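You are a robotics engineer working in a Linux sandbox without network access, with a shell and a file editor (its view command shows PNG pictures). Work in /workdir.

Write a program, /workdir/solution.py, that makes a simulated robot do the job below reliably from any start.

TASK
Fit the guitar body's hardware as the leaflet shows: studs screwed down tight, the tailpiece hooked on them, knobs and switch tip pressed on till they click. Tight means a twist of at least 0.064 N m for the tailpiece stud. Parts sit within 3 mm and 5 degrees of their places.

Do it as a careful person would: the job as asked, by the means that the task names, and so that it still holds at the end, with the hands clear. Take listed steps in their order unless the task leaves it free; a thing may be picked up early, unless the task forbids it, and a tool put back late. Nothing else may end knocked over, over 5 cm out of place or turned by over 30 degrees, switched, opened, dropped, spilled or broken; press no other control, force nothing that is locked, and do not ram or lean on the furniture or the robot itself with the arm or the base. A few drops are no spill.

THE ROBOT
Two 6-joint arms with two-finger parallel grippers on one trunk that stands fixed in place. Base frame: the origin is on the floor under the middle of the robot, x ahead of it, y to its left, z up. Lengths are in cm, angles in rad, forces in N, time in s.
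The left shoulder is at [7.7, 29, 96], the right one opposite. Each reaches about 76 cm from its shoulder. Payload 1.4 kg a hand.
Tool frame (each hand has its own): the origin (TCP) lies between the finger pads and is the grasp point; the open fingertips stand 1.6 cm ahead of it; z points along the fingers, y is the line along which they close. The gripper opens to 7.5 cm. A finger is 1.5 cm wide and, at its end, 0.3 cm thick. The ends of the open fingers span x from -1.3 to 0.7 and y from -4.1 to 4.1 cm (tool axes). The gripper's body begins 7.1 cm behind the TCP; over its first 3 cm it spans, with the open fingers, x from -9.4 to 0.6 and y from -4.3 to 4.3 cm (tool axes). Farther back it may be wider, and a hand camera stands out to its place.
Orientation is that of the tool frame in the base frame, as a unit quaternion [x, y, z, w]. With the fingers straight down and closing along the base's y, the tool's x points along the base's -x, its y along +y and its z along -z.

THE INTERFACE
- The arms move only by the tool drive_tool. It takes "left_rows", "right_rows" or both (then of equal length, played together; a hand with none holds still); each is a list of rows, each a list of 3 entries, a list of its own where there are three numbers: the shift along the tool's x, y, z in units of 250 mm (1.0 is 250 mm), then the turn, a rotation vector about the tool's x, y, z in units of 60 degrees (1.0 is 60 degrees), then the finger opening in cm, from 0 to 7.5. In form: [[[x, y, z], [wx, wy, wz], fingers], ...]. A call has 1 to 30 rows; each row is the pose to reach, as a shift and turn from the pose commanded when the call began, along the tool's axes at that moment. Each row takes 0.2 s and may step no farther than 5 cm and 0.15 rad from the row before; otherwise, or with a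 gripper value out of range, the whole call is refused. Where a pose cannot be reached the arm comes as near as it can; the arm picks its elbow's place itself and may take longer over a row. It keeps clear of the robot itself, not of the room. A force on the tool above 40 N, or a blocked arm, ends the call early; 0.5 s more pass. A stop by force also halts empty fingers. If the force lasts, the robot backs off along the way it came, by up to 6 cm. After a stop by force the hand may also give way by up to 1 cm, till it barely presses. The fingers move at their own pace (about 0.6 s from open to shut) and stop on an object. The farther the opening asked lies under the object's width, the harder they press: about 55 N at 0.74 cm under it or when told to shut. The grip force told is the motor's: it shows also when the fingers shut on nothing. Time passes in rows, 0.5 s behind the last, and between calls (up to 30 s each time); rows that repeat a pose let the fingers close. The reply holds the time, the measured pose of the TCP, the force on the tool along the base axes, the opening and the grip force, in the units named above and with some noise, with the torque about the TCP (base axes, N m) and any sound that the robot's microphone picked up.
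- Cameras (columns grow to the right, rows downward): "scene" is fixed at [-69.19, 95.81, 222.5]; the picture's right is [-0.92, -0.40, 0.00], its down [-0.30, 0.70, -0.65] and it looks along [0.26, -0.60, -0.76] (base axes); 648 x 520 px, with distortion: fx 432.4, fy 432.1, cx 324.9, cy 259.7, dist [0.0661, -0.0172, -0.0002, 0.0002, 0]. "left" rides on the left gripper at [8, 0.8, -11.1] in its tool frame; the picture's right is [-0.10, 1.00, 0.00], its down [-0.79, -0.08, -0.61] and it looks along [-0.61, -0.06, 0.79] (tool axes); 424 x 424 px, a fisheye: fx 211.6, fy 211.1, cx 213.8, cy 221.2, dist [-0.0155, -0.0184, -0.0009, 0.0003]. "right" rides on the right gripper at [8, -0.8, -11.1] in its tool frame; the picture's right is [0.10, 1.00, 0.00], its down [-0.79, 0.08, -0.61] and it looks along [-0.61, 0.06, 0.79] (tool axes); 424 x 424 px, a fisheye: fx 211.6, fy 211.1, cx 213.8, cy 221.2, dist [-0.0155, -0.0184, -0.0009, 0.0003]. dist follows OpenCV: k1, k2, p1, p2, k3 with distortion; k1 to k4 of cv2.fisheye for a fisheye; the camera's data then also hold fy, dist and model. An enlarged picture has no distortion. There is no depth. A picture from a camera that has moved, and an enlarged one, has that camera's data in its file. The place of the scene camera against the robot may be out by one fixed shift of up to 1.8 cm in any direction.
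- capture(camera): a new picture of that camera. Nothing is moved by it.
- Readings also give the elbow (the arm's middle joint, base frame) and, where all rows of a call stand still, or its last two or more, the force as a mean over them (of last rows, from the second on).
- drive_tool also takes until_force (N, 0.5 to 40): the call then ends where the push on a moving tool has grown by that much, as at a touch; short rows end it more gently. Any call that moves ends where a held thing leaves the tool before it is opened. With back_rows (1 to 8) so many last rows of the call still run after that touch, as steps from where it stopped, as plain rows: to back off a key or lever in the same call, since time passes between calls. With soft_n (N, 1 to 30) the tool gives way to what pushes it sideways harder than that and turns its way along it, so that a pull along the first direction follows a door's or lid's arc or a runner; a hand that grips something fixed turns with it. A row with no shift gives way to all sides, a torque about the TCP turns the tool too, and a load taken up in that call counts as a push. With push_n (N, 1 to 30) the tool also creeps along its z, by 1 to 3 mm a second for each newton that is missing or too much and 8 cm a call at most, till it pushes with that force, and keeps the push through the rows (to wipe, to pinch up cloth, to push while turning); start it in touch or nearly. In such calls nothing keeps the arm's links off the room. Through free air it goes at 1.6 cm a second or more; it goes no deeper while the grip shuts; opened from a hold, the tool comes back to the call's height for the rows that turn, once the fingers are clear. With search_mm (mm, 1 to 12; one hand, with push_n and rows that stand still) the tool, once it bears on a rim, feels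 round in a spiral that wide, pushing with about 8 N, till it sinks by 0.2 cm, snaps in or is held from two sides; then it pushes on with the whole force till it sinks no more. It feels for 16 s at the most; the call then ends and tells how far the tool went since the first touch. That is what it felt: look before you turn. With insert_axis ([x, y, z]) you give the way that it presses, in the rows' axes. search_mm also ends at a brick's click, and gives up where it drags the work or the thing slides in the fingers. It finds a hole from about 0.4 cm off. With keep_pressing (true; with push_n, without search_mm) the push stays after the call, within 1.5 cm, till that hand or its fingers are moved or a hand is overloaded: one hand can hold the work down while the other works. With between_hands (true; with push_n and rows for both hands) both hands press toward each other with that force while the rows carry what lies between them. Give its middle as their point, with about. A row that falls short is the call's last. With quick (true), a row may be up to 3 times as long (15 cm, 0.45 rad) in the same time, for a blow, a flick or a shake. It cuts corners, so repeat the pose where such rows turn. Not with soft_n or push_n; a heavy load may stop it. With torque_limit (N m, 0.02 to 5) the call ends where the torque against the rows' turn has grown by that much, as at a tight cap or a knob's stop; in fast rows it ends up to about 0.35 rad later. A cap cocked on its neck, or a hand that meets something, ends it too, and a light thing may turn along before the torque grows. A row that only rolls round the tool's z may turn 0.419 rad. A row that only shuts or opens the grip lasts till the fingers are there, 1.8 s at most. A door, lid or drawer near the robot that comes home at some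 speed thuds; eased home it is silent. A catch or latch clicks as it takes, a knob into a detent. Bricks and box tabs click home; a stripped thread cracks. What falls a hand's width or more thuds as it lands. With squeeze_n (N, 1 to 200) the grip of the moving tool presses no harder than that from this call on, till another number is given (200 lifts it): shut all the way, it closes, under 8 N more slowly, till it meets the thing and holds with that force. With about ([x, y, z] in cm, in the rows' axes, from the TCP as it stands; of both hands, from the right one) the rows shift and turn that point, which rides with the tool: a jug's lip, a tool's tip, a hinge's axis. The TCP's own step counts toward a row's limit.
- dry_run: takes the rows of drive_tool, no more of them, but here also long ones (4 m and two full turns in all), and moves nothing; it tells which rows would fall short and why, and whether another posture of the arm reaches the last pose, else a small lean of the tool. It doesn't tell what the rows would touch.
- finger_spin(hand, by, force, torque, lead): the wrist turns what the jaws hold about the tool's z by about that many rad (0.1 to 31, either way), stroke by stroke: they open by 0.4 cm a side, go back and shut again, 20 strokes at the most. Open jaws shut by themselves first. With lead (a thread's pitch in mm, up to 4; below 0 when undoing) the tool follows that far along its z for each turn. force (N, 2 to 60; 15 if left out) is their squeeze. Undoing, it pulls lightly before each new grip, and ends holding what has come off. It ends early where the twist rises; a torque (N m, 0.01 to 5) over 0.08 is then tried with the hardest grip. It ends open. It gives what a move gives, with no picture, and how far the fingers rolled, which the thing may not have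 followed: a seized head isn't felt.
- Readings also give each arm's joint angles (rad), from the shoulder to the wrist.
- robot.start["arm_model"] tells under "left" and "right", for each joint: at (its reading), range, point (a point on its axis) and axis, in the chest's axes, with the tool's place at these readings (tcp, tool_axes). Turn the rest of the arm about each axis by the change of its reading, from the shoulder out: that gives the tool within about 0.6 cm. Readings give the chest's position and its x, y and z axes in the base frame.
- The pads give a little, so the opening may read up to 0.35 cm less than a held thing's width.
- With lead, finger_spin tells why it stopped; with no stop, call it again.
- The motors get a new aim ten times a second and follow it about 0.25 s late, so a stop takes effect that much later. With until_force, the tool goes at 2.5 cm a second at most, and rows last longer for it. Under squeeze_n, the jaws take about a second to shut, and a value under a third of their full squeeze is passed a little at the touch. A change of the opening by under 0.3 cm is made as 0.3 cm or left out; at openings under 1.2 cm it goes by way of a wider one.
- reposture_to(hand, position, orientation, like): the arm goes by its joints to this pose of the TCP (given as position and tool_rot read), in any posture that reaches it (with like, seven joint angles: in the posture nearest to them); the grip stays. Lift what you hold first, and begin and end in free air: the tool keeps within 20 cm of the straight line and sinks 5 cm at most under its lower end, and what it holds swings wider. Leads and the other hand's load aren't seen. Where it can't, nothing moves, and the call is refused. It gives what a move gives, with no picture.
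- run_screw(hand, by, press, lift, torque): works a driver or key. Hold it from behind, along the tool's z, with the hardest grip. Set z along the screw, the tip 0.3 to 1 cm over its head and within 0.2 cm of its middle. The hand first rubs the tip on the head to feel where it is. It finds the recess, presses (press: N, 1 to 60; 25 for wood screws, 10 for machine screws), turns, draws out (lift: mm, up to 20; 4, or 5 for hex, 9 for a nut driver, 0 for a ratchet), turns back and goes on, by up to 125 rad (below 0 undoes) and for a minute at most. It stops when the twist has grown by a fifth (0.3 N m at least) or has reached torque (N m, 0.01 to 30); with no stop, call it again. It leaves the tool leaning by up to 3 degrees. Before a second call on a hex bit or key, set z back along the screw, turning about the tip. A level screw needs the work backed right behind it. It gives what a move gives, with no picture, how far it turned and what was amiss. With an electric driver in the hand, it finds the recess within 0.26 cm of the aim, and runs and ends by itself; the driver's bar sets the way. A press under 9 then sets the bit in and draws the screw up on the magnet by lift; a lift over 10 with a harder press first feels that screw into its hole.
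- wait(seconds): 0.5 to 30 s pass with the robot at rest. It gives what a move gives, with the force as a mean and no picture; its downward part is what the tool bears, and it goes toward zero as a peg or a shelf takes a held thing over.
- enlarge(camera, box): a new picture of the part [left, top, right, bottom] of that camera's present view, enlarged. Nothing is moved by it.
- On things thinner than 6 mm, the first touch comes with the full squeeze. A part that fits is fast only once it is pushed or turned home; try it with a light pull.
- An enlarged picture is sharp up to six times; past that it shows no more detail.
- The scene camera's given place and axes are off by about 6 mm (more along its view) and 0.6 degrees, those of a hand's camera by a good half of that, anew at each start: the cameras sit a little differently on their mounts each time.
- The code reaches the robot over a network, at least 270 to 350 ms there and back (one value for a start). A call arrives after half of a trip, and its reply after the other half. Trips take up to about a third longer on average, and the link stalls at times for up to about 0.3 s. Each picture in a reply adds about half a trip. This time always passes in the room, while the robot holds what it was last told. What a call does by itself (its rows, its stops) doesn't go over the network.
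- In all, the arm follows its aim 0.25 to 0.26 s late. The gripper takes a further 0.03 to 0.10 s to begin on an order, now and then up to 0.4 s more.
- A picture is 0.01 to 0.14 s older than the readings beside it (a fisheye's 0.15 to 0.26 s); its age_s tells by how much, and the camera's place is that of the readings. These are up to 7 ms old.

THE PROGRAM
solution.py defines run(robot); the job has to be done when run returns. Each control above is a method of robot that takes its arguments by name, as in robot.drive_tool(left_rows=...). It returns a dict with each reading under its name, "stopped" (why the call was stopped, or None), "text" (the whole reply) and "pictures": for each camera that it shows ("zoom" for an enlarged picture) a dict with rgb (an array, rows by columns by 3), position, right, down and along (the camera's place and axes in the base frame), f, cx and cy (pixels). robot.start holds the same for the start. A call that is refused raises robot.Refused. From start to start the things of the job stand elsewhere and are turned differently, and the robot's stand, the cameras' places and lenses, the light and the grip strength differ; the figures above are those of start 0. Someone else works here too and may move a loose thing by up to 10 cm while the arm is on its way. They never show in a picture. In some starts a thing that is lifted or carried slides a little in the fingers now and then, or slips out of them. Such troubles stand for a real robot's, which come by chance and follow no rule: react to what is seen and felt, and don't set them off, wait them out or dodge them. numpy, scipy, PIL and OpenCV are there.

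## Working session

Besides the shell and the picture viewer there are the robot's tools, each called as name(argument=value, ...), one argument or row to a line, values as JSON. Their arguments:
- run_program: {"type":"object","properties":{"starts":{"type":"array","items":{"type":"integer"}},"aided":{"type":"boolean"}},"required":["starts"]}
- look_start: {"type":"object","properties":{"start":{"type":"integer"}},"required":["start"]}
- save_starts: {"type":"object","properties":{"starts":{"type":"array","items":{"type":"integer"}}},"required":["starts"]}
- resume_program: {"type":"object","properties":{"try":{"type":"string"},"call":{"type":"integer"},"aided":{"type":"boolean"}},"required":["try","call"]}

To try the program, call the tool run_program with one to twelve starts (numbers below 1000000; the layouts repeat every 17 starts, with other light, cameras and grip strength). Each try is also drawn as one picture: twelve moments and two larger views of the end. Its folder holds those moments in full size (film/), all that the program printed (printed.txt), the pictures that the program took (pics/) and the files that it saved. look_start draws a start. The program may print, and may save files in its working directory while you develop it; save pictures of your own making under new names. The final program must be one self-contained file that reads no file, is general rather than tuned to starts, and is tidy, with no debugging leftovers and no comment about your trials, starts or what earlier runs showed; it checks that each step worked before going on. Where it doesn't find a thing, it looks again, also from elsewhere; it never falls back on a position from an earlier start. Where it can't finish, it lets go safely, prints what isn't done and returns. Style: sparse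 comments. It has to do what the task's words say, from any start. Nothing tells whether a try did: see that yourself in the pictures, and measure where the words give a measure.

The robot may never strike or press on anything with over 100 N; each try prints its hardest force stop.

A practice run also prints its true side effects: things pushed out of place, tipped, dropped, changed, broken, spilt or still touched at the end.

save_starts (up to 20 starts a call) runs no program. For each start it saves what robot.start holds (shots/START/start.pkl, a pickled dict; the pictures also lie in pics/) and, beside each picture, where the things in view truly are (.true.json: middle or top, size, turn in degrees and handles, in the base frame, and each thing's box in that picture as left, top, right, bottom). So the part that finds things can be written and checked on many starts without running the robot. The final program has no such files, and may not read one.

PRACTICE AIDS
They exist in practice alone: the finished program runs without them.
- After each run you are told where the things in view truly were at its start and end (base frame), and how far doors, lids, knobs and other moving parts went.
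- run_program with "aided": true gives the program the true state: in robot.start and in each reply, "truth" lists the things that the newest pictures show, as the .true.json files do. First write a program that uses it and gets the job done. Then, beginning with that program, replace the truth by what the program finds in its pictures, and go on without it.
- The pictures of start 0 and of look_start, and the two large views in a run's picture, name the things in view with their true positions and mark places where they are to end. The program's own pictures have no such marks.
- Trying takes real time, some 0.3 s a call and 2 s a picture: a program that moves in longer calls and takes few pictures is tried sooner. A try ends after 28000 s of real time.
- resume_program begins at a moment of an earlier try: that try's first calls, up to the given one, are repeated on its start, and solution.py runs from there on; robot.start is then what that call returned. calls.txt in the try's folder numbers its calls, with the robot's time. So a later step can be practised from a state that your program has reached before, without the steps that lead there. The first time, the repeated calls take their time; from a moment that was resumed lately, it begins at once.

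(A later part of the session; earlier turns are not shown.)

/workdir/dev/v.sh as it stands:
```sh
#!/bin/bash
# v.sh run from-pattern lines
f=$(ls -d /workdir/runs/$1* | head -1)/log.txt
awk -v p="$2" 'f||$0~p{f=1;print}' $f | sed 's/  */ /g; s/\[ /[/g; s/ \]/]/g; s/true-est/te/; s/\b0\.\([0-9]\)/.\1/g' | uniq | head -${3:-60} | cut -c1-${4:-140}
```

```bash
cd /workdir/dev; ./v.sh 045_start59 "seat" 100 150;  ./v.sh 045_start64 "seat" 100 150
```

```text
== seat 7 knob real 228
 locate knob .73 [-8.9 -40.73 -3.61] ax h148 t5.5 te [-0. -.02 .01] y162 t0 #105
 pick r .7 y0 t-29 r0 o4.4 s
 sight r .27 n=107 [.02 -.12 -.09 -.07 -.2 -.01]
 hover .74 shown 1.00 [.21 -.09 .09 2.56 3.94 -.13]
 down [-.04 .04 -.01 .21 .18 -.06]
 regard .79 w2.32 [0. -.04 .01 2.98 .33 -1.43] te [-.28 .04 -.1] y162 t1 #115
 regard .80 w2.32 [-0. -0. 0. .13 -.12 -.08] te [.01 -.13 -.05] y-123 t0 #118
 regard .80 w2.32 [0. .01 -0. -.27 -0. .13] te [-.01 -.13 -0.] y-122 t0 #122
 feed 1.33 [.02 .05 .67 -.3 .03 -0.] z 1.30 [-1. 1. 2.] #127
 feed 1.10 [.05 .05 .57 -.26 .12 0.] z 1.20 [-2. -1. 2.] #130
 feed .86 [.06 .11 .2 -.33 .24 -0.] z .83 [0. 3. -1.] #133
 feed .63 [.08 .09 .12 -.44 .21 0.] z .75 [-2. 0. 1.] #136
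 feed -3.00 [-.05 .17 -.08 .05 .01 0.] z .55 [0. 0. -1.] #138
 regard .77 w2.32 [0. 0. -0. -.35 .01 .17] te [.01 -.14 .03] y-122 t1 #140
 press 7 [.01 -.03 -.15] [1. 1. 7.] 
 press 13 [.09 -.14 -.2] [2. 1. 12.] 
 press 19 [.03 -.31 -.28] [0. 1. 16.] 
 #144 heard: snap
 press 25 [-.08 -.59 -.54] [0. 1. 19.] snap
 inspect .84 [0. .01 .06 .14 -.05 .01] te [.03 -.08 -.06] y-122 t0 #149 t320
checkpoint s8 call 149 t 320.8
== seat 9 switch tip real 309
 locate switch tip .47 [-11.59 -38.03 -3.97] ax h170 t86.7 te [-.01 -.02 -.03] y82 t85 #152
 locate switch tip .64 [-11.59 -38. -3.97] ax h170 t85.6 te [-.01 -.05 -.03] y82 t85 #155
 pick r 11.0 y-99 t-14 r0 o2.5 
 sight r .00 n=0 [0. 0. 0. 0. 0. 0.]
 hover .64 shown .95 [.1 -.17 .05 -.07 -.48 .62]
 down [.03 -.01 -.03 -.28 -.25 .2]
 regard .60 w1.68 [.09 -.02 .08 3.56 -.2 -2.8] te [-.06 .13 .01] y84 t86 #167
 regard .86 w1.68 [.01 -0. .01 .73 -.02 -.21] te [.01 -.09 .05] y170 t84 #170
 lay [-6.85 10.46 .43] ax h-100 t85.0 y-13 t0 r0
 locate switch tip .87 [-6.62 10.38 .44] ax h-104 t85.4 te [.02 -.13 -.04] y165 t85 #179
 pick r 3.5 y75 t-45 r0 o2.7 s
 hover .91 shown 1.00 [.02 .05 .03 .28 -.07 .04]
 down [-.05 -.01 .03 -.43 -.05 -.71]
 regard .69 w0.84 [-.12 .01 -.06 -.3 .91 -.26] te [-0. -.12 -.01] y166 t86 #193
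 regard .17 w0.84 [.08 -0. .05 .01 .15 0.] te [.06 -.16 .03] y39 t3 #197
 regard .79 w0.84 [-.04 .04 .13 -1.27 1.2 -1.09] te [.01 -.13 .17] y39 t3 #197
 lay [-6.77 7.03 .78] ax h-167 t0.6 y-39 t38 r-1
 locate switch tip .93 [-6.67 6.93 .89] ax h155 t0.2 te [-.03 -.08 .01] y38 t0 #207
 pick r .0 y-29 t-3 r0 o2.7 s
 hover .85 shown 1.00 [.01 -0. .02 -.1 .14 -0.]
 down [0. .07 .01 -.26 -.08 .31]
 regard .80 w0.80 [-.07 .01 -.03 -.38 -.2 .02] te [-.05 -.08 -.09] y38 t0 #219
 regard .77 w0.80 [0. 0. 0. .1 -.03 -0.] te [0. -.06 -.03] y83 t0 #222
 regard .72 w0.80 [-0. -0. 0. .03 .01 -0.] te [.08 0. -.1] y83 t1 #225
 feed 1.81 [.04 .02 .55 -.06 .18 0.] z 1.90 [1. 1. -0.] #235
 feed 1.58 [-.06 .02 .25 -.3 .68 0.] z 1.60 [-1. 0. 2.] #238
 feed 1.35 [-.02 -0. .06 -.2 .92 0.] z 1.41 [-1. 1. 4.] #240
 feed -3.00 [-.05 -.02 -0. -.25 .73 0.] z 1.35 [-1. -0. -0.] #242
 regard .64 w0.80 [-.01 -0. -0. -.02 -.15 0.] te [.03 -.01 -.03] y83 t1 #244
 press 7 [.02 -.01 -.08] [1. 0. 10.] 
 #246 heard: snap
 press 13 [-.01 -.02 -.55] [1. 0. 10.] snap
 inspect .76 [0. .01 .03 .07 -.21 -0.] te [.02 -.02 .03] y84 t0 #251 t506
checkpoint s10 call 251 t 506.1
undone [] real 474
```

```bash
cd /workdir; ls; ls src dev | head -120; wc -l src/*; cat dev/e32.py dev/e33.py dev/e34.py; cat dev/build.py
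```

```text
dev
pics
runs
shots
solution.py
src
src_old
start0
tab.py
dev:
S.py
a2.py
a3.py
ba.py
ba2.pkl
ba2.py
ba3.pkl
ba3.py
ba4.py
ba4_15.pkl
ba4_2.pkl
ba5.py
build.py
cut.py
db.pkl
db.py
det.pkl
det.py
e1.py
e10.py
e11.py
e12.py
e13.py
e14.py
e15.py
e16.py
e17.py
e18.py
e19.py
e2.py
e20.py
e21.py
e22.py
e3.py
e30.py
e31.py
e32.py
e33.py
e34.py
e4.py
e5.py
e6.py
e7.py
e8.py
e9.py
ed.py
fing.py
fr.npy
head.pkl
hz.py
hz_old.py
ke.py
ke2.py
kin.py
lg.py
lib0.py
lib1.py
m.png
m1.png
m2.png
mkdb.py
mkol.py
mont.py
mt.py
ol.py
outline.npy
p41.py
p42.py
p43.py
p44.py
pf.py
pl.py
plot.py
q1.py
q10.py
q11.py
q12.py
q13.py
q14.py
q15.py
q16.py
q17.py
q2.py
q3.py
q4.py
q5.py
q6.py
q7.py
q8.py
q9.py
rows.pkl
rp.py
sc.pkl
sc.py
side.py
t1.py
t2.py
t3.py
t4.py
t5.py
t50.py
t51.py
t52.py
t53.py
t54.py
t55.py
t6.py
t7.py
v.sh
views.pkl
vis0.py
zm.py

src:
a_geom.py
b_shape.py
c_body.py
d_shot.py
  106 src/a_geom.py
  128 src/b_shape.py
   61 src/c_body.py
  163 src/d_shot.py
  152 src/e_chain.py
  206 src/f_arm.py
   24 src/g_sight.py
  119 src/h_parts.py
  113 src/i_relief.py
  180 src/j_bench.py
  178 src/k_find.py
  123 src/l_plan.py
  281 src/m_work.py
  120 src/n_job.py
 1954 total
def near_truth(b,th):
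    ts=[t for t in b.robot.truth if 'centre' in t and t['name'].endswith(th.part.name)]
    if not ts or not hasattr(b,'B'): return ''
    t=min(ts,key=lambda t:norm(np.array(t['centre'])-b.B-th.centre)); return 'true-est %s y%d t%d'%(np.round(np.array(t['centre'])-b.B-th.centre,2),t['yaw'],t['tilt'])
def desc(H): return 'y%d t%d r%d'%(heading(np.cross(H[:3,1],Z)),np.degrees(np.arctan2(H[2,0],-H[2,2])),np.degrees(np.arcsin(H[2,1])))
def pz(th): return '%s ax h%d t%.1f'%(np.round(th.centre,2),heading(th.T[:3,2 if th.part.round else 0]),angle(th.T[:3,2],Z))
def _lead(b,close,point,part,score,T):
    if score>.3: print('  lead',part.name,'%.2f'%score,np.round(part.centre(T),1))
def _locate(b,th,close,score,T):
    t=Thing(th.part,T); print('  locate',th.part.name,'%.2f'%score,pz(t),near_truth(b,t),'#%d'%b.robot.n); show('loc %.2f'%score,close,[(th.part.shape,T)])
def _hover(b,th,close,fit,shown):
    print('  hover %.2f shown %.2f'%(fit.all_round(close),shown),np.round(deg(fit.x),2)); show('hover',close,[(th.part.shape,fit.T)])
def _regard(b,th,shot,fit,score):
    A=th.arm; d=gap(th.G,inv(A.tool)@fit.T); print('  regard %.2f w%.2f'%(score,A.width),np.round(deg(d),2),near_truth(b,Thing(th.part,fit.T)),'#%d'%b.robot.n); show('reg %.2f'%score,shot,[(th.part.shape,fit.T),(b.body,np.eye(4))])
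def _sight(arm,fit,shots):
    if fit.support<.5 or norm(fit.x[:3])>.25: print('      sight %s %.2f n=%d' % (arm.side[0], fit.support, len(fit.hits)), np.round(deg(fit.x), 2))
NOTES.update(lead=_lead,locate=_locate,hover=_hover,regard=_regard,sight=_sight,
  down=lambda b,A,H: print('  down',np.round(deg(gap(H,A.tool)),2)),
  pick=lambda s,cost,arm,K,o,r: print('  pick %s %.1f %s o%.1f %s'%(arm.side[0],cost,desc(s.thing.T@K),o,'s'*int(r))))
def boot(robot):
    b=Fitter(Tap(robot))
    if 'truth' in robot.start: b.B=body_at(robot.start['truth'])
    return b
def _feed(b,th,goal,z): print('   feed %.2f'%z,np.round(deg(gap(th.part.nearest(goal,th.T),th.T)),2),'z %.2f'%th.T[2,3],np.round(b.robot.r[th.arm.side+'_force']),'#%d'%b.robot.n)
def _inspect(b,th,goal,close,fit):
    print('  inspect %.2f'%fit.all_round(close),np.round(deg(gap(goal,fit.T)),2),near_truth(b,Thing(th.part,fit.T)),'#%d t%d'%(b.robot.n,b.robot.t)); show('insp',close,[(th.part.shape,fit.T),(b.body,np.eye(4))])
NOTES.update(feed=_feed,inspect=_inspect,stroke=lambda b,A,o: o and print('%.0f/%.2f'%((A.q[5]-A.aim[5])*1000,A.twist),end=' '),
  press=lambda b,A,H,f: print('   press',f,np.round(gap(H,A.tool)[:3],2),np.round(b.robot.r[A.side+'_force']),A.heard))
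NOTES['straighten']=lambda off,th: print('   straighten',np.round(off,2),'z %.2f'%th.T[2,3])
def play(b,first=0,only=None):
    try:
        if first==0 and not b.things:
            b.survey(); print('survey',[(t.part.name,round(float(t.score),2)) for t in b.things]); checkpoint(b,'s0')
        for k,s in list(enumerate(b.seats))[first:]:
            if only and k not in only: continue
            print('== seat',k,s.part.name,'real %d'%(time.time()-T0)); b.fill(s); checkpoint(b,'s%d'%(k+1))
        if not only:
            print('== review'); b.review()
            for s in b.seats: b.fill(s)
    except Hopeless as e: print('HOPELESS',e)
    b.leave(); print('undone',[s.part.name for k,s in enumerate(b.seats) if not s.done and (not only or k in only)],'real %d'%(time.time()-T0))
T0=time.time()
_fill=Fitter.recover
def _recover(b,th):
    b.troubles=getattr(b,'troubles',0)+1
    if b.troubles>LIMIT: raise Hopeless('too many troubles')
    _fill(b,th)
Fitter.recover=_recover; LIMIT=9
NOTES['lay']=lambda b,th: print('  lay',pz(th),desc(th.arm.tool))
Thing.clicked=False
@guarded
def run(robot):
    play(boot(robot))
@guarded
def run(robot):
    play(boot(robot),0,(7,9))
import sys,glob,numpy as np
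def text(extra=()):
    s=''.join(open(f).read() for f in sorted(glob.glob('/workdir/src/[a-z]_*.py')))
    if '#OUTLINE#' in s:
        O=np.load('/workdir/dev/outline.npy')
        s=s.replace('#OUTLINE#','\n'.join('    '+' '.join('(%.2f, %.2f),'%tuple(p) for p in O[i:i+6]) for i in range(0,len(O),6)))
    return s+''.join(open(f).read() for f in extra)
if __name__=='__main__':
    open('/workdir/solution.py','w').write(text(sys.argv[1:]))
```

```bash
cd /workdir; cat src/n_job.py src/m_work.py
```

```text
# ---------------------------------------------------------------- the job

class Seat:
    """A place on the body, the thing meant for it, and whether that has been made fast there."""

    def __init__(self, part, at, z):
        self.part, self.goal, self.thing, self.plan, self.fast = part, pose(np.r_[at, z]), None, None, False

    @property
    def done(self):
        return self.fast and self.thing.fitted


class Fitter(Handler):
    def __init__(self, robot):
        super().__init__(robot)
        self.seats = [Seat(part, at, z) for part, places, z in (
            (PICKUP, CAVITIES, -1.2), (STUD, BUSHINGS, -0.92), (TAILPIECE, [(0, 8.92)], 0.14),
            (BRIDGE, [POSTS.mean(0)], 0.7), (KNOB, POTS, 0.31), (TIP, [SWITCH], 0.76)) for at in places]

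    def fetch(self, seat):
        """Takes up a thing for a seat, unless it turns out to sit there."""
        last = thing = seat.thing
        if not (last in self.things and last.near(seat.goal[:3, 3], 2)):
            thing = seat.thing = self.find(seat.part, last.centre if last else self.busy.tool[:3, 3])
        self.locate(thing)
        thing.fitted = height_on(seat.part, thing.T, seat.goal) is not None
        if not thing.fitted:
            if thing is not last or not seat.plan:
                mouth, _, depth = FEEDS[seat.part]
                seat.plan = Plan(self, thing, pose(np.r_[seat.goal[:2, 3], mouth - depth]))
            seat.fast = thing.clicked = False
            self.grab(thing, seat.plan)

    def advance(self, seat):
        """Takes the next step toward filling a seat."""
        thing, part = seat.thing, seat.part
        if thing and thing.arm:
            arm, (T, final) = thing.arm, seat.plan.place()
            if not final:
                return self.lay(thing, T)
            (self.hook if part is TAILPIECE else self.feed)(thing, T)
            thing.fitted = True
            if thing.clicked or not part.round:
                seat.fast = self.inspect(arm, thing, seat.goal) < 0.3
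        elif thing and thing.fitted:
            seat.fast = not part.round or (self.screw if part is STUD else self.press)(thing, seat.goal)
        else:
            self.fetch(seat)

    def fill(self, seat):
        for _ in range(40):
            if seat.done:
                return
            try:
                if self.blind > 1:
                    self.reorient(self.busy)
                self.advance(seat)
            except (Trouble, self.robot.Refused) as trouble:
                print('Trying again:', trouble)
                self.recover(seat.thing)
        raise Hopeless('the %s would not go into its place' % seat.part.name)

    def recover(self, thing):
        if thing:
            thing.failures += 1
            thing.eyes.append(self.busy.camera[:3, 3])
        if thing and thing.arm:
            with suppress(Trouble):
                thing.arm.jaws(0)
                self.watch(thing)

    def review(self):
        """Looks whether everything is still in its place."""
        for side in (0, 1):
            seats = [seat for seat in self.seats if (seat.goal[1, 3] > 1) == side]
            arm, middle = self.busy, np.mean([seat.goal[:3, 3] for seat in seats], 0)
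            with suppress(Trouble):
                self.travel(arm, self.viewpoint(arm, middle, 24, 8))
                self.view(arm)
            for seat in seats:
                with suppress(Trouble):
                    self.inspect(arm, seat.thing, seat.goal, arm.picture(*self.close_up(seat.thing)))

    def work(self):
        self.survey()
        for seat in self.seats:
            self.fill(seat)
        self.review()
        for seat in self.seats:
            self.fill(seat)

    def leave(self):
        """Puts down whatever is still held and takes both hands away."""
        for seat in self.seats:
            thing = seat.thing
            if thing and thing.arm:
                thing.sound = False
                with suppress(Trouble, self.robot.Refused):
                    self.lay(thing, seat.plan.place()[0])
            if thing and thing.arm:
                with suppress(Trouble, self.robot.Refused):
                    drop = self.relief().clearance(thing.points, 0).min()
                    thing.arm.line(raised(thing.arm.tool, -max(drop - 0.2, 0)))
                    self.release(thing)
        for arm in self.arms:
            for _ in range(2):
                with suppress(Trouble, self.robot.Refused):
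                    self.park(arm)


def run(robot):
    fitter = Fitter(robot)
    try:
        fitter.work()
    except Hopeless as reason:
        print('Giving up:', reason)
    fitter.leave()
    undone = [seat.part.name for seat in fitter.seats if not seat.done]
    print('Not fitted: ' + ', '.join(undone) if undone else 'All the hardware is fitted.')
# ---------------------------------------------------------------- handling

TIPS = np.array([0, 0, 1.5])
# The height at which a part meets its fitting, how far it must sink to be in, and how far it sinks freely.
FEEDS = {PICKUP: (0, 0.5, 1.05), STUD: (0.12, 0.15, 0.3), TAILPIECE: (0.14, 0, 0), BRIDGE: (1.64, 0.5, 0.9),
         KNOB: (1.43, 0.35, 0.8), TIP: (1.91, 0.35, 0.56)}


def height_on(part, T, goal):
    """How far above its goal a part sits on its fitting; None if it isn't on it."""
    error = gap(goal, part.nearest(T, goal))
    askew = np.degrees(norm(error[3:5 if part.round else 6]))
    on = norm(error[:2]) < 0.25 and askew < (9 if part.round else 4) and -0.4 < error[2] < (1.05 if part.round else 0.27)
    return error[2] if on else None


class Handler(Finder):
    def close_up(self, thing):
        return thing.centre, 1.2 + 1.2 * thing.part.shape.span

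    def grab(self, thing, plan):
        part = thing.part
        arm, K, opening, sound = plan.pick()
        self.use(arm)
        thing.shunned.append(thing.T @ K)
        arm.jaws(opening)
        hover = 0.35 + thing.points[:, 2].max() - apply(thing.T @ K, Fingers(0).points())[:, 2].min()
        self.travel(arm, raised(thing.T @ K, hover), 1)
        close, relief = self.view(arm, self.close_up(thing))[1], self.relief(thing)
        fit = self.refit(part, thing.T, [close], looseness(thing.T, 0.25, 3, 0.15), relief, 0.7)
        shown = (close.shows(thing.points) & ~relief.hides(thing.points + 0.15 * Z, close.eye)).mean()
        note('hover', self, thing, close, fit, shown)
        if fit.all_round(close) > (0.25 if shown > 0.9 else 0.35):
            thing.T = part.nearest(fit.T, thing.T)
        elif shown > 0.9:
            raise Trouble('the %s is not under the hand' % part.name)
        H = thing.T @ K
        arm.settle(raised(H, hover), [0.15, 0.15, 0.3, 1, 1, 2], TIPS, 3)
        arm.line(raised(H, 0.2))
        arm.feel(H, [0.08, 0.08, 0.05, 0.7, 0.7, 1.5], TIPS, 4)
        note('down', self, arm, H)
        arm.jaws(0, squeeze_n=part.squeeze)
        if arm.width < 0.6 * part.size.min():
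            arm.jaws(opening)
            arm.line(raised(arm.tool, 2))
            raise Trouble('the fingers missed the %s' % part.name)
        T, arm.held, thing.arm, thing.width, thing.sound = thing.T, thing, arm, arm.width, sound
        thing.T = T
        arm.line(raised(arm.tool, 2))
        thing.G = self.squeezed(thing)
        thing.taken = thing.shunned.pop()
        self.regard(thing, arm.picture(*self.close_up(thing)), 0.15)

    def squeezed(self, thing):
        """The pose in the hand after the pads have centred the part and turned it flat to themselves."""
        G, part = thing.G, thing.part
        if part.round:
            wide = abs(thing.width - part.size[2]) < abs(thing.width - part.size[0])
            ends = abs(G[1, 2]) > (0.5 if wide else 0.85)
            R = swing(G[:3, 2], np.sign(G[1, 2]) * Y if ends else unit(G[:3, 2] * [1, 0, 1]))
        else:
            R = swing(G[:3, 1], np.sign(G[1, 1]) * Y)
        pivot = apply(G, part.waist * Z)
        G = pose(pivot, R) @ pose(-pivot) @ G
        return pose(-part.centre(G)[1] * Y) @ G

    def regard(self, thing, shot, slack=0.05):
        """Finds the held part in the fingers, where it may have slid."""
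        arm, part, T = thing.arm, thing.part, thing.T
        if arm.width < 0.6 * part.size.min():
            self.release(thing, 3)
            self.forget(thing)
        aslant = max(norm(np.cross(T[:3, 2], unit(thing.centre - shot.eye))), 0.15) if part.round else 1
        relief, prior = self.relief(), spread(arm.tool, [slack, 0.05, slack, 1.5 * aslant, 25 * slack * aslant, 1.5 * aslant])
        fit = self.refit(part, T, [shot], prior, relief, 3 * slack + 0.1)
        score = fit.all_round(shot)
        note('regard', self, thing, shot, fit, score)
        if score < 0.4:
            prior, pivot = spread(arm.tool, [0.4, 0.1, 0.4, 5, 10, 5]), apply(arm.tool, 1.2 * Z)
            starts = [moved(T, np.r_[arm.tool[:3, :3] @ [x, 0, z], arm.tool[:3, 1] * a], pivot) for x, z, a in
                      zip(*combinations((-0.5, 0, 0.5), (-0.4, 0, 0.4), (-0.5, -0.25, 0, 0.25, 0.5)))]
            other = max((self.refit(part, U, [shot], prior, relief) for U in starts), key=lambda f: f.all_round(shot))
            note('regard', self, thing, shot, other, other.all_round(shot))
            if other.all_round(shot) > max(score + 0.1, 0.45):
                fit, score = other, other.all_round(shot)
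        if score > 0.32:
            thing.T = part.nearest(fit.T, T)
        thing.sound &= score > 0.32 and abs(thing.G[1, 2]) < 0.12 and (part.round or abs(thing.G[1, 0]) < 0.12)

    def watch(self, thing):
        self.regard(thing, self.view(thing.arm, self.close_up(thing))[1])

    def release(self, thing, rise=2.5):
        arm = thing.arm
        T, thing.arm, arm.held = thing.T, None, None
        thing.T = T
        arm.jaws(min(max(arm.width, thing.width) + 0.9, 7.5))
        arm.line(raised(arm.tool, rise))

    def carry(self, thing, T):
        G = thing.G
        self.travel(thing.arm, T @ inv(G), 1)
        self.watch(thing)
        if norm(gap(G, thing.G) * [1, 1, 1, 3, 3, 3]) > 0.5:
            raise Trouble('the %s slid in the fingers' % thing.part.name)

    def holding(self, thing, T):
        """The tool pose that has the held thing at T."""
        return thing.part.nearest(T, thing.T) @ inv(thing.G)

    def lay(self, thing, T):
        """Sets the held thing down on the body's top, to be taken anew."""
        arm = thing.arm
        self.carry(thing, raised(T, 1.2))
        H = self.holding(thing, T)
        H = raised(H, max(0, 0.05 - self.relief().clearance(apply(H, Fingers(arm.width + 0.9).points()), 0).min()))
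        arm.line(raised(H, 0.2))
        arm.feel(H, [0.3, 0.3, 0.05, 2, 2, 5], TIPS)
        if thing.part is TIP and T[2, 2] > 0.97:
            arm.push(arm.tool, -3 * Z, thing.G[:3, 3])
            arm.relax()
        note('lay', self, thing)
        self.release(thing)
        thing.eyes = []

    def feed(self, thing, goal):
        """Lowers the held part into or onto its fitting, as far as it goes under a light push."""
        arm, part = thing.arm, thing.part
        mouth, enough, depth = FEEDS[part]
        fine = np.array([0.04, 0.04, 0.07, 0.8, 0.8, 4 if part.round else 0.3])

        def at(z, offset=0):
            return self.holding(thing, pose(offset + (z - goal[2, 3]) * Z) @ goal)

        self.carry(thing, raised(goal, mouth + 1 - goal[2, 3]))
        across = unit(arm.tool[:3, 1] * [1, 1, 0])
        for a, b in ((0, 0), (1, 0), (-1, 0), (0, 1), (0, -1), (2, 0), (-2, 0)):
            offset = 0.11 * (a * np.cross(across, Z) + b * across)
            arm.line(at(mouth + 0.3, offset))
            arm.settle(at(mouth + 0.25, offset), 2 * fine, thing.G[:3, 3], 4)
            self.watch(thing)
            if not thing.sound:
                break
            arm.settle(at(mouth + 0.15, offset), fine, thing.G[:3, 3], 8)
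            for z in np.linspace(mouth - 0.1, mouth - depth, 2 + int(depth / 0.3)):
                arm.feel(at(z, offset * (z > mouth - enough)), fine * (1 if z > mouth - enough else 2), thing.G[:3, 3])
                note('feed', self, thing, goal, z)
                if thing.T[2, 3] > z + 0.2:
                    break
            for force in (3, 6):
                if force == 3 or thing.T[2, 3] > mouth - max(enough, depth - 0.4):
                    arm.push(at(thing.T[2, 3], offset), -force * Z, thing.G[:3, 3])
                    arm.relax()
                    note('feed', self, thing, goal, -force)
            self.watch(thing)
            if thing.T[2, 3] < mouth - enough and norm((thing.T - goal)[:2, 3]) < 0.25:
                if part in (KNOB, TIP):
                    self.click(arm, thing, at(thing.T[2, 3]), thing.G[:3, 3], 25)
                return self.release(thing)
            arm.line(raised(arm.tool, max(0.1, mouth + 0.3 - thing.T[2, 3])))
        thing.sound = False
        raise Trouble('the %s did not go in' % part.name)

    def click(self, arm, thing, H, point, most):
        """Bears down harder and harder from the pose H, until the thing is heard to snap on."""
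        arm.heard = ''
        with suppress(Trouble):
            for force in range(7, most + 1, 6):
                arm.push(raised(H, np.clip(gap(H, arm.tool)[2], -0.6, 0)), -force * Z, point)
                note('press', self, arm, H, force)
                if 'snap' in arm.heard:
                    break
        arm.relax()
        thing.clicked |= 'snap' in arm.heard

    def hook(self, thing, goal):
        """Slides the tailpiece's slots onto the necks of the studs, gently enough not to shift the body."""
        arm, fine = thing.arm, np.array([0.04, 0.1, 0.03, 0.7, 0.4, 0.5])

        def at(y, z):
            return self.holding(thing, pose([0, y, z]) @ goal)

        self.carry(thing, pose([0, 1.7, 1.8]) @ goal)
        for z in (0, 0.07, -0.06, 0.13):
            arm.line(at(1.7, 0.3))
            arm.feel(at(1.6, z + 0.05), 2 * fine, thing.G[:3, 3], 4)
            self.watch(thing)
            arm.feel(at(1.5, z), fine, thing.G[:3, 3], 6)
            with suppress(Trouble):
                for y in (1.15, 0.8, 0.45, 0.1):
                    arm.feel(at(y, z), fine, thing.G[:3, 3])
                    note('feed', self, thing, goal, y)
                    if thing.T[1, 3] > goal[1, 3] + y + 0.3:
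                        break
            for force in (2, 4):
                arm.push(at(thing.T[1, 3] - goal[1, 3], z), -force * Y, thing.G[:3, 3])
                note('feed', self, thing, goal, -force)
            arm.relax()
            self.watch(thing)
            if thing.T[1, 3] < goal[1, 3] + 0.15:
                return self.release(thing)
            arm.line(at(1.7, z), 0.6)
        thing.sound = False
        raise Trouble('the tailpiece did not go on')

    def inspect(self, arm, thing, goal, close=None):
        """How far above its goal a part sits on its fitting."""
        part, relief = thing.part, self.relief(thing)
        close = close or self.view(arm, self.close_up(thing))[1]
        fits = [self.refit(part, raised(goal, height), [close], spread(goal, [0.06, 0.06, 0.3, 2, 2, 1.5]), relief)
                for height in (0, 0.35, 0.7, 1.05)]
        fit = max(fits, key=lambda f: f.all_round(close))
        note('inspect', self, thing, goal, close, fit)
        height = height_on(part, fit.T, goal)
        thing.fitted = height is not None and fit.all_round(close) > (0.5 if part is TIP else 0.33)
        if not thing.fitted:
            raise Trouble('the %s is not seen in its place' % part.name)
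        thing.T = fit.T
        return height

    def screw(self, thing, goal):
        """Turns a stud down, stroke by stroke, until the wrist's lag and torque show twice that the fingers slip."""
        options, relief = [], self.relief(thing)
        for arm in self.arms:
            out = heading(goal[:3, 3] - arm.cal.shoulder)
            for lean in (0, 3, 6, 9, 12):
                R = turn(level(out - 90), lean) @ facing(out + np.linspace(97, -97, 10), 0)
                H = pose(goal[:3, 3] + 1.47 * Z - R @ [-0.05, 0, 1.7], R)
                options.append((np.minimum(self.strain(arm, H, 2.6, relief), 50).mean() + lean / 8, arm, H))
        _, arm, H = min(options, key=lambda o: o[0])
        self.use(arm)
        arm.jaws(2.6)
        self.travel(arm, raised(H[0], 2.2), 1)
        height, twists, tight = max(self.inspect(arm, thing, goal), 0), [], False
        arm.line(raised(H[0], height))
        arm.settle(raised(H[0], height), [0.12, 0.12, 0.1, 2, 2, 5], TIPS, 3)

        def stroke(poses, **options):
            path = [arm.q]
            for T in poses:
                path.append(arm.reach(T, path[-1], arm.way))
            reply = arm.follow(path[2:], quick=True, **options)
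            note('stroke', self, arm, options)
            return np.inf if reply['stopped'] else 10 * (arm.q[5] - arm.aim[5]) + arm.twist

        while len(twists) < 18 and not tight:
            arm.jaws(0, squeeze_n=30)
            if arm.width < 0.9:
                break
            lower = max(height - 0.068, 0)
            twists.append(stroke(raised(H, np.linspace(height, lower, len(H)) - 0.08), free=False))
            height, tight = lower, len(twists) > 1 and min(twists[-2:]) > 0.57
            arm.jaws(2.6)
            if not tight:
                stroke(raised(H[::-1], height))
        arm.jaws(2.6)
        arm.line(raised(arm.tool, 2.5))
        return self.inspect(arm, thing, goal) < 0.22 and tight

    def press(self, thing, goal):
        """Presses on a part with shut fingers until it clicks."""
        R = facing(*combinations(range(-180, 180, 15), (-12, -6, 0)))
        H, relief, options = hand(apply(goal, thing.part.size * Z), R, 0), self.relief(thing), []
        for arm in self.arms:
            cost = self.strain(arm, H, 0, relief) + 5 * abs(R[:, 2, 0]) + (arm is not self.busy) + shunning(H, thing.shunned)
            cost += 4 * pinch(arm.chain.apart(arm.cal.postures(H), Fingers(0).points()), 0, 9)
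            options.append((cost.min(), arm, H[cost.argmin()]))
        _, arm, H = min(options, key=lambda o: o[0])
        self.use(arm)
        thing.shunned.append(H)
        arm.jaws(0, squeeze_n=20)
        self.travel(arm, raised(H, 3), 1)
        height = max(self.inspect(arm, thing, goal), 0.1)
        arm.line(raised(H, height + 0.3))
        arm.settle(raised(H, height + 0.15), [0.06, 0.06, 0.1, 2, 2, 5], TIPS, 5)
        arm.feel(raised(H, height - 0.1), [0.06, 0.06, 0.1, 2, 2, 5], TIPS, 2)
        self.click(arm, thing, raised(H, height), TIPS, 37)
        arm.line(raised(H, 3))
        return self.inspect(arm, thing, goal) < (0.3 if thing.clicked else 0.05)
```

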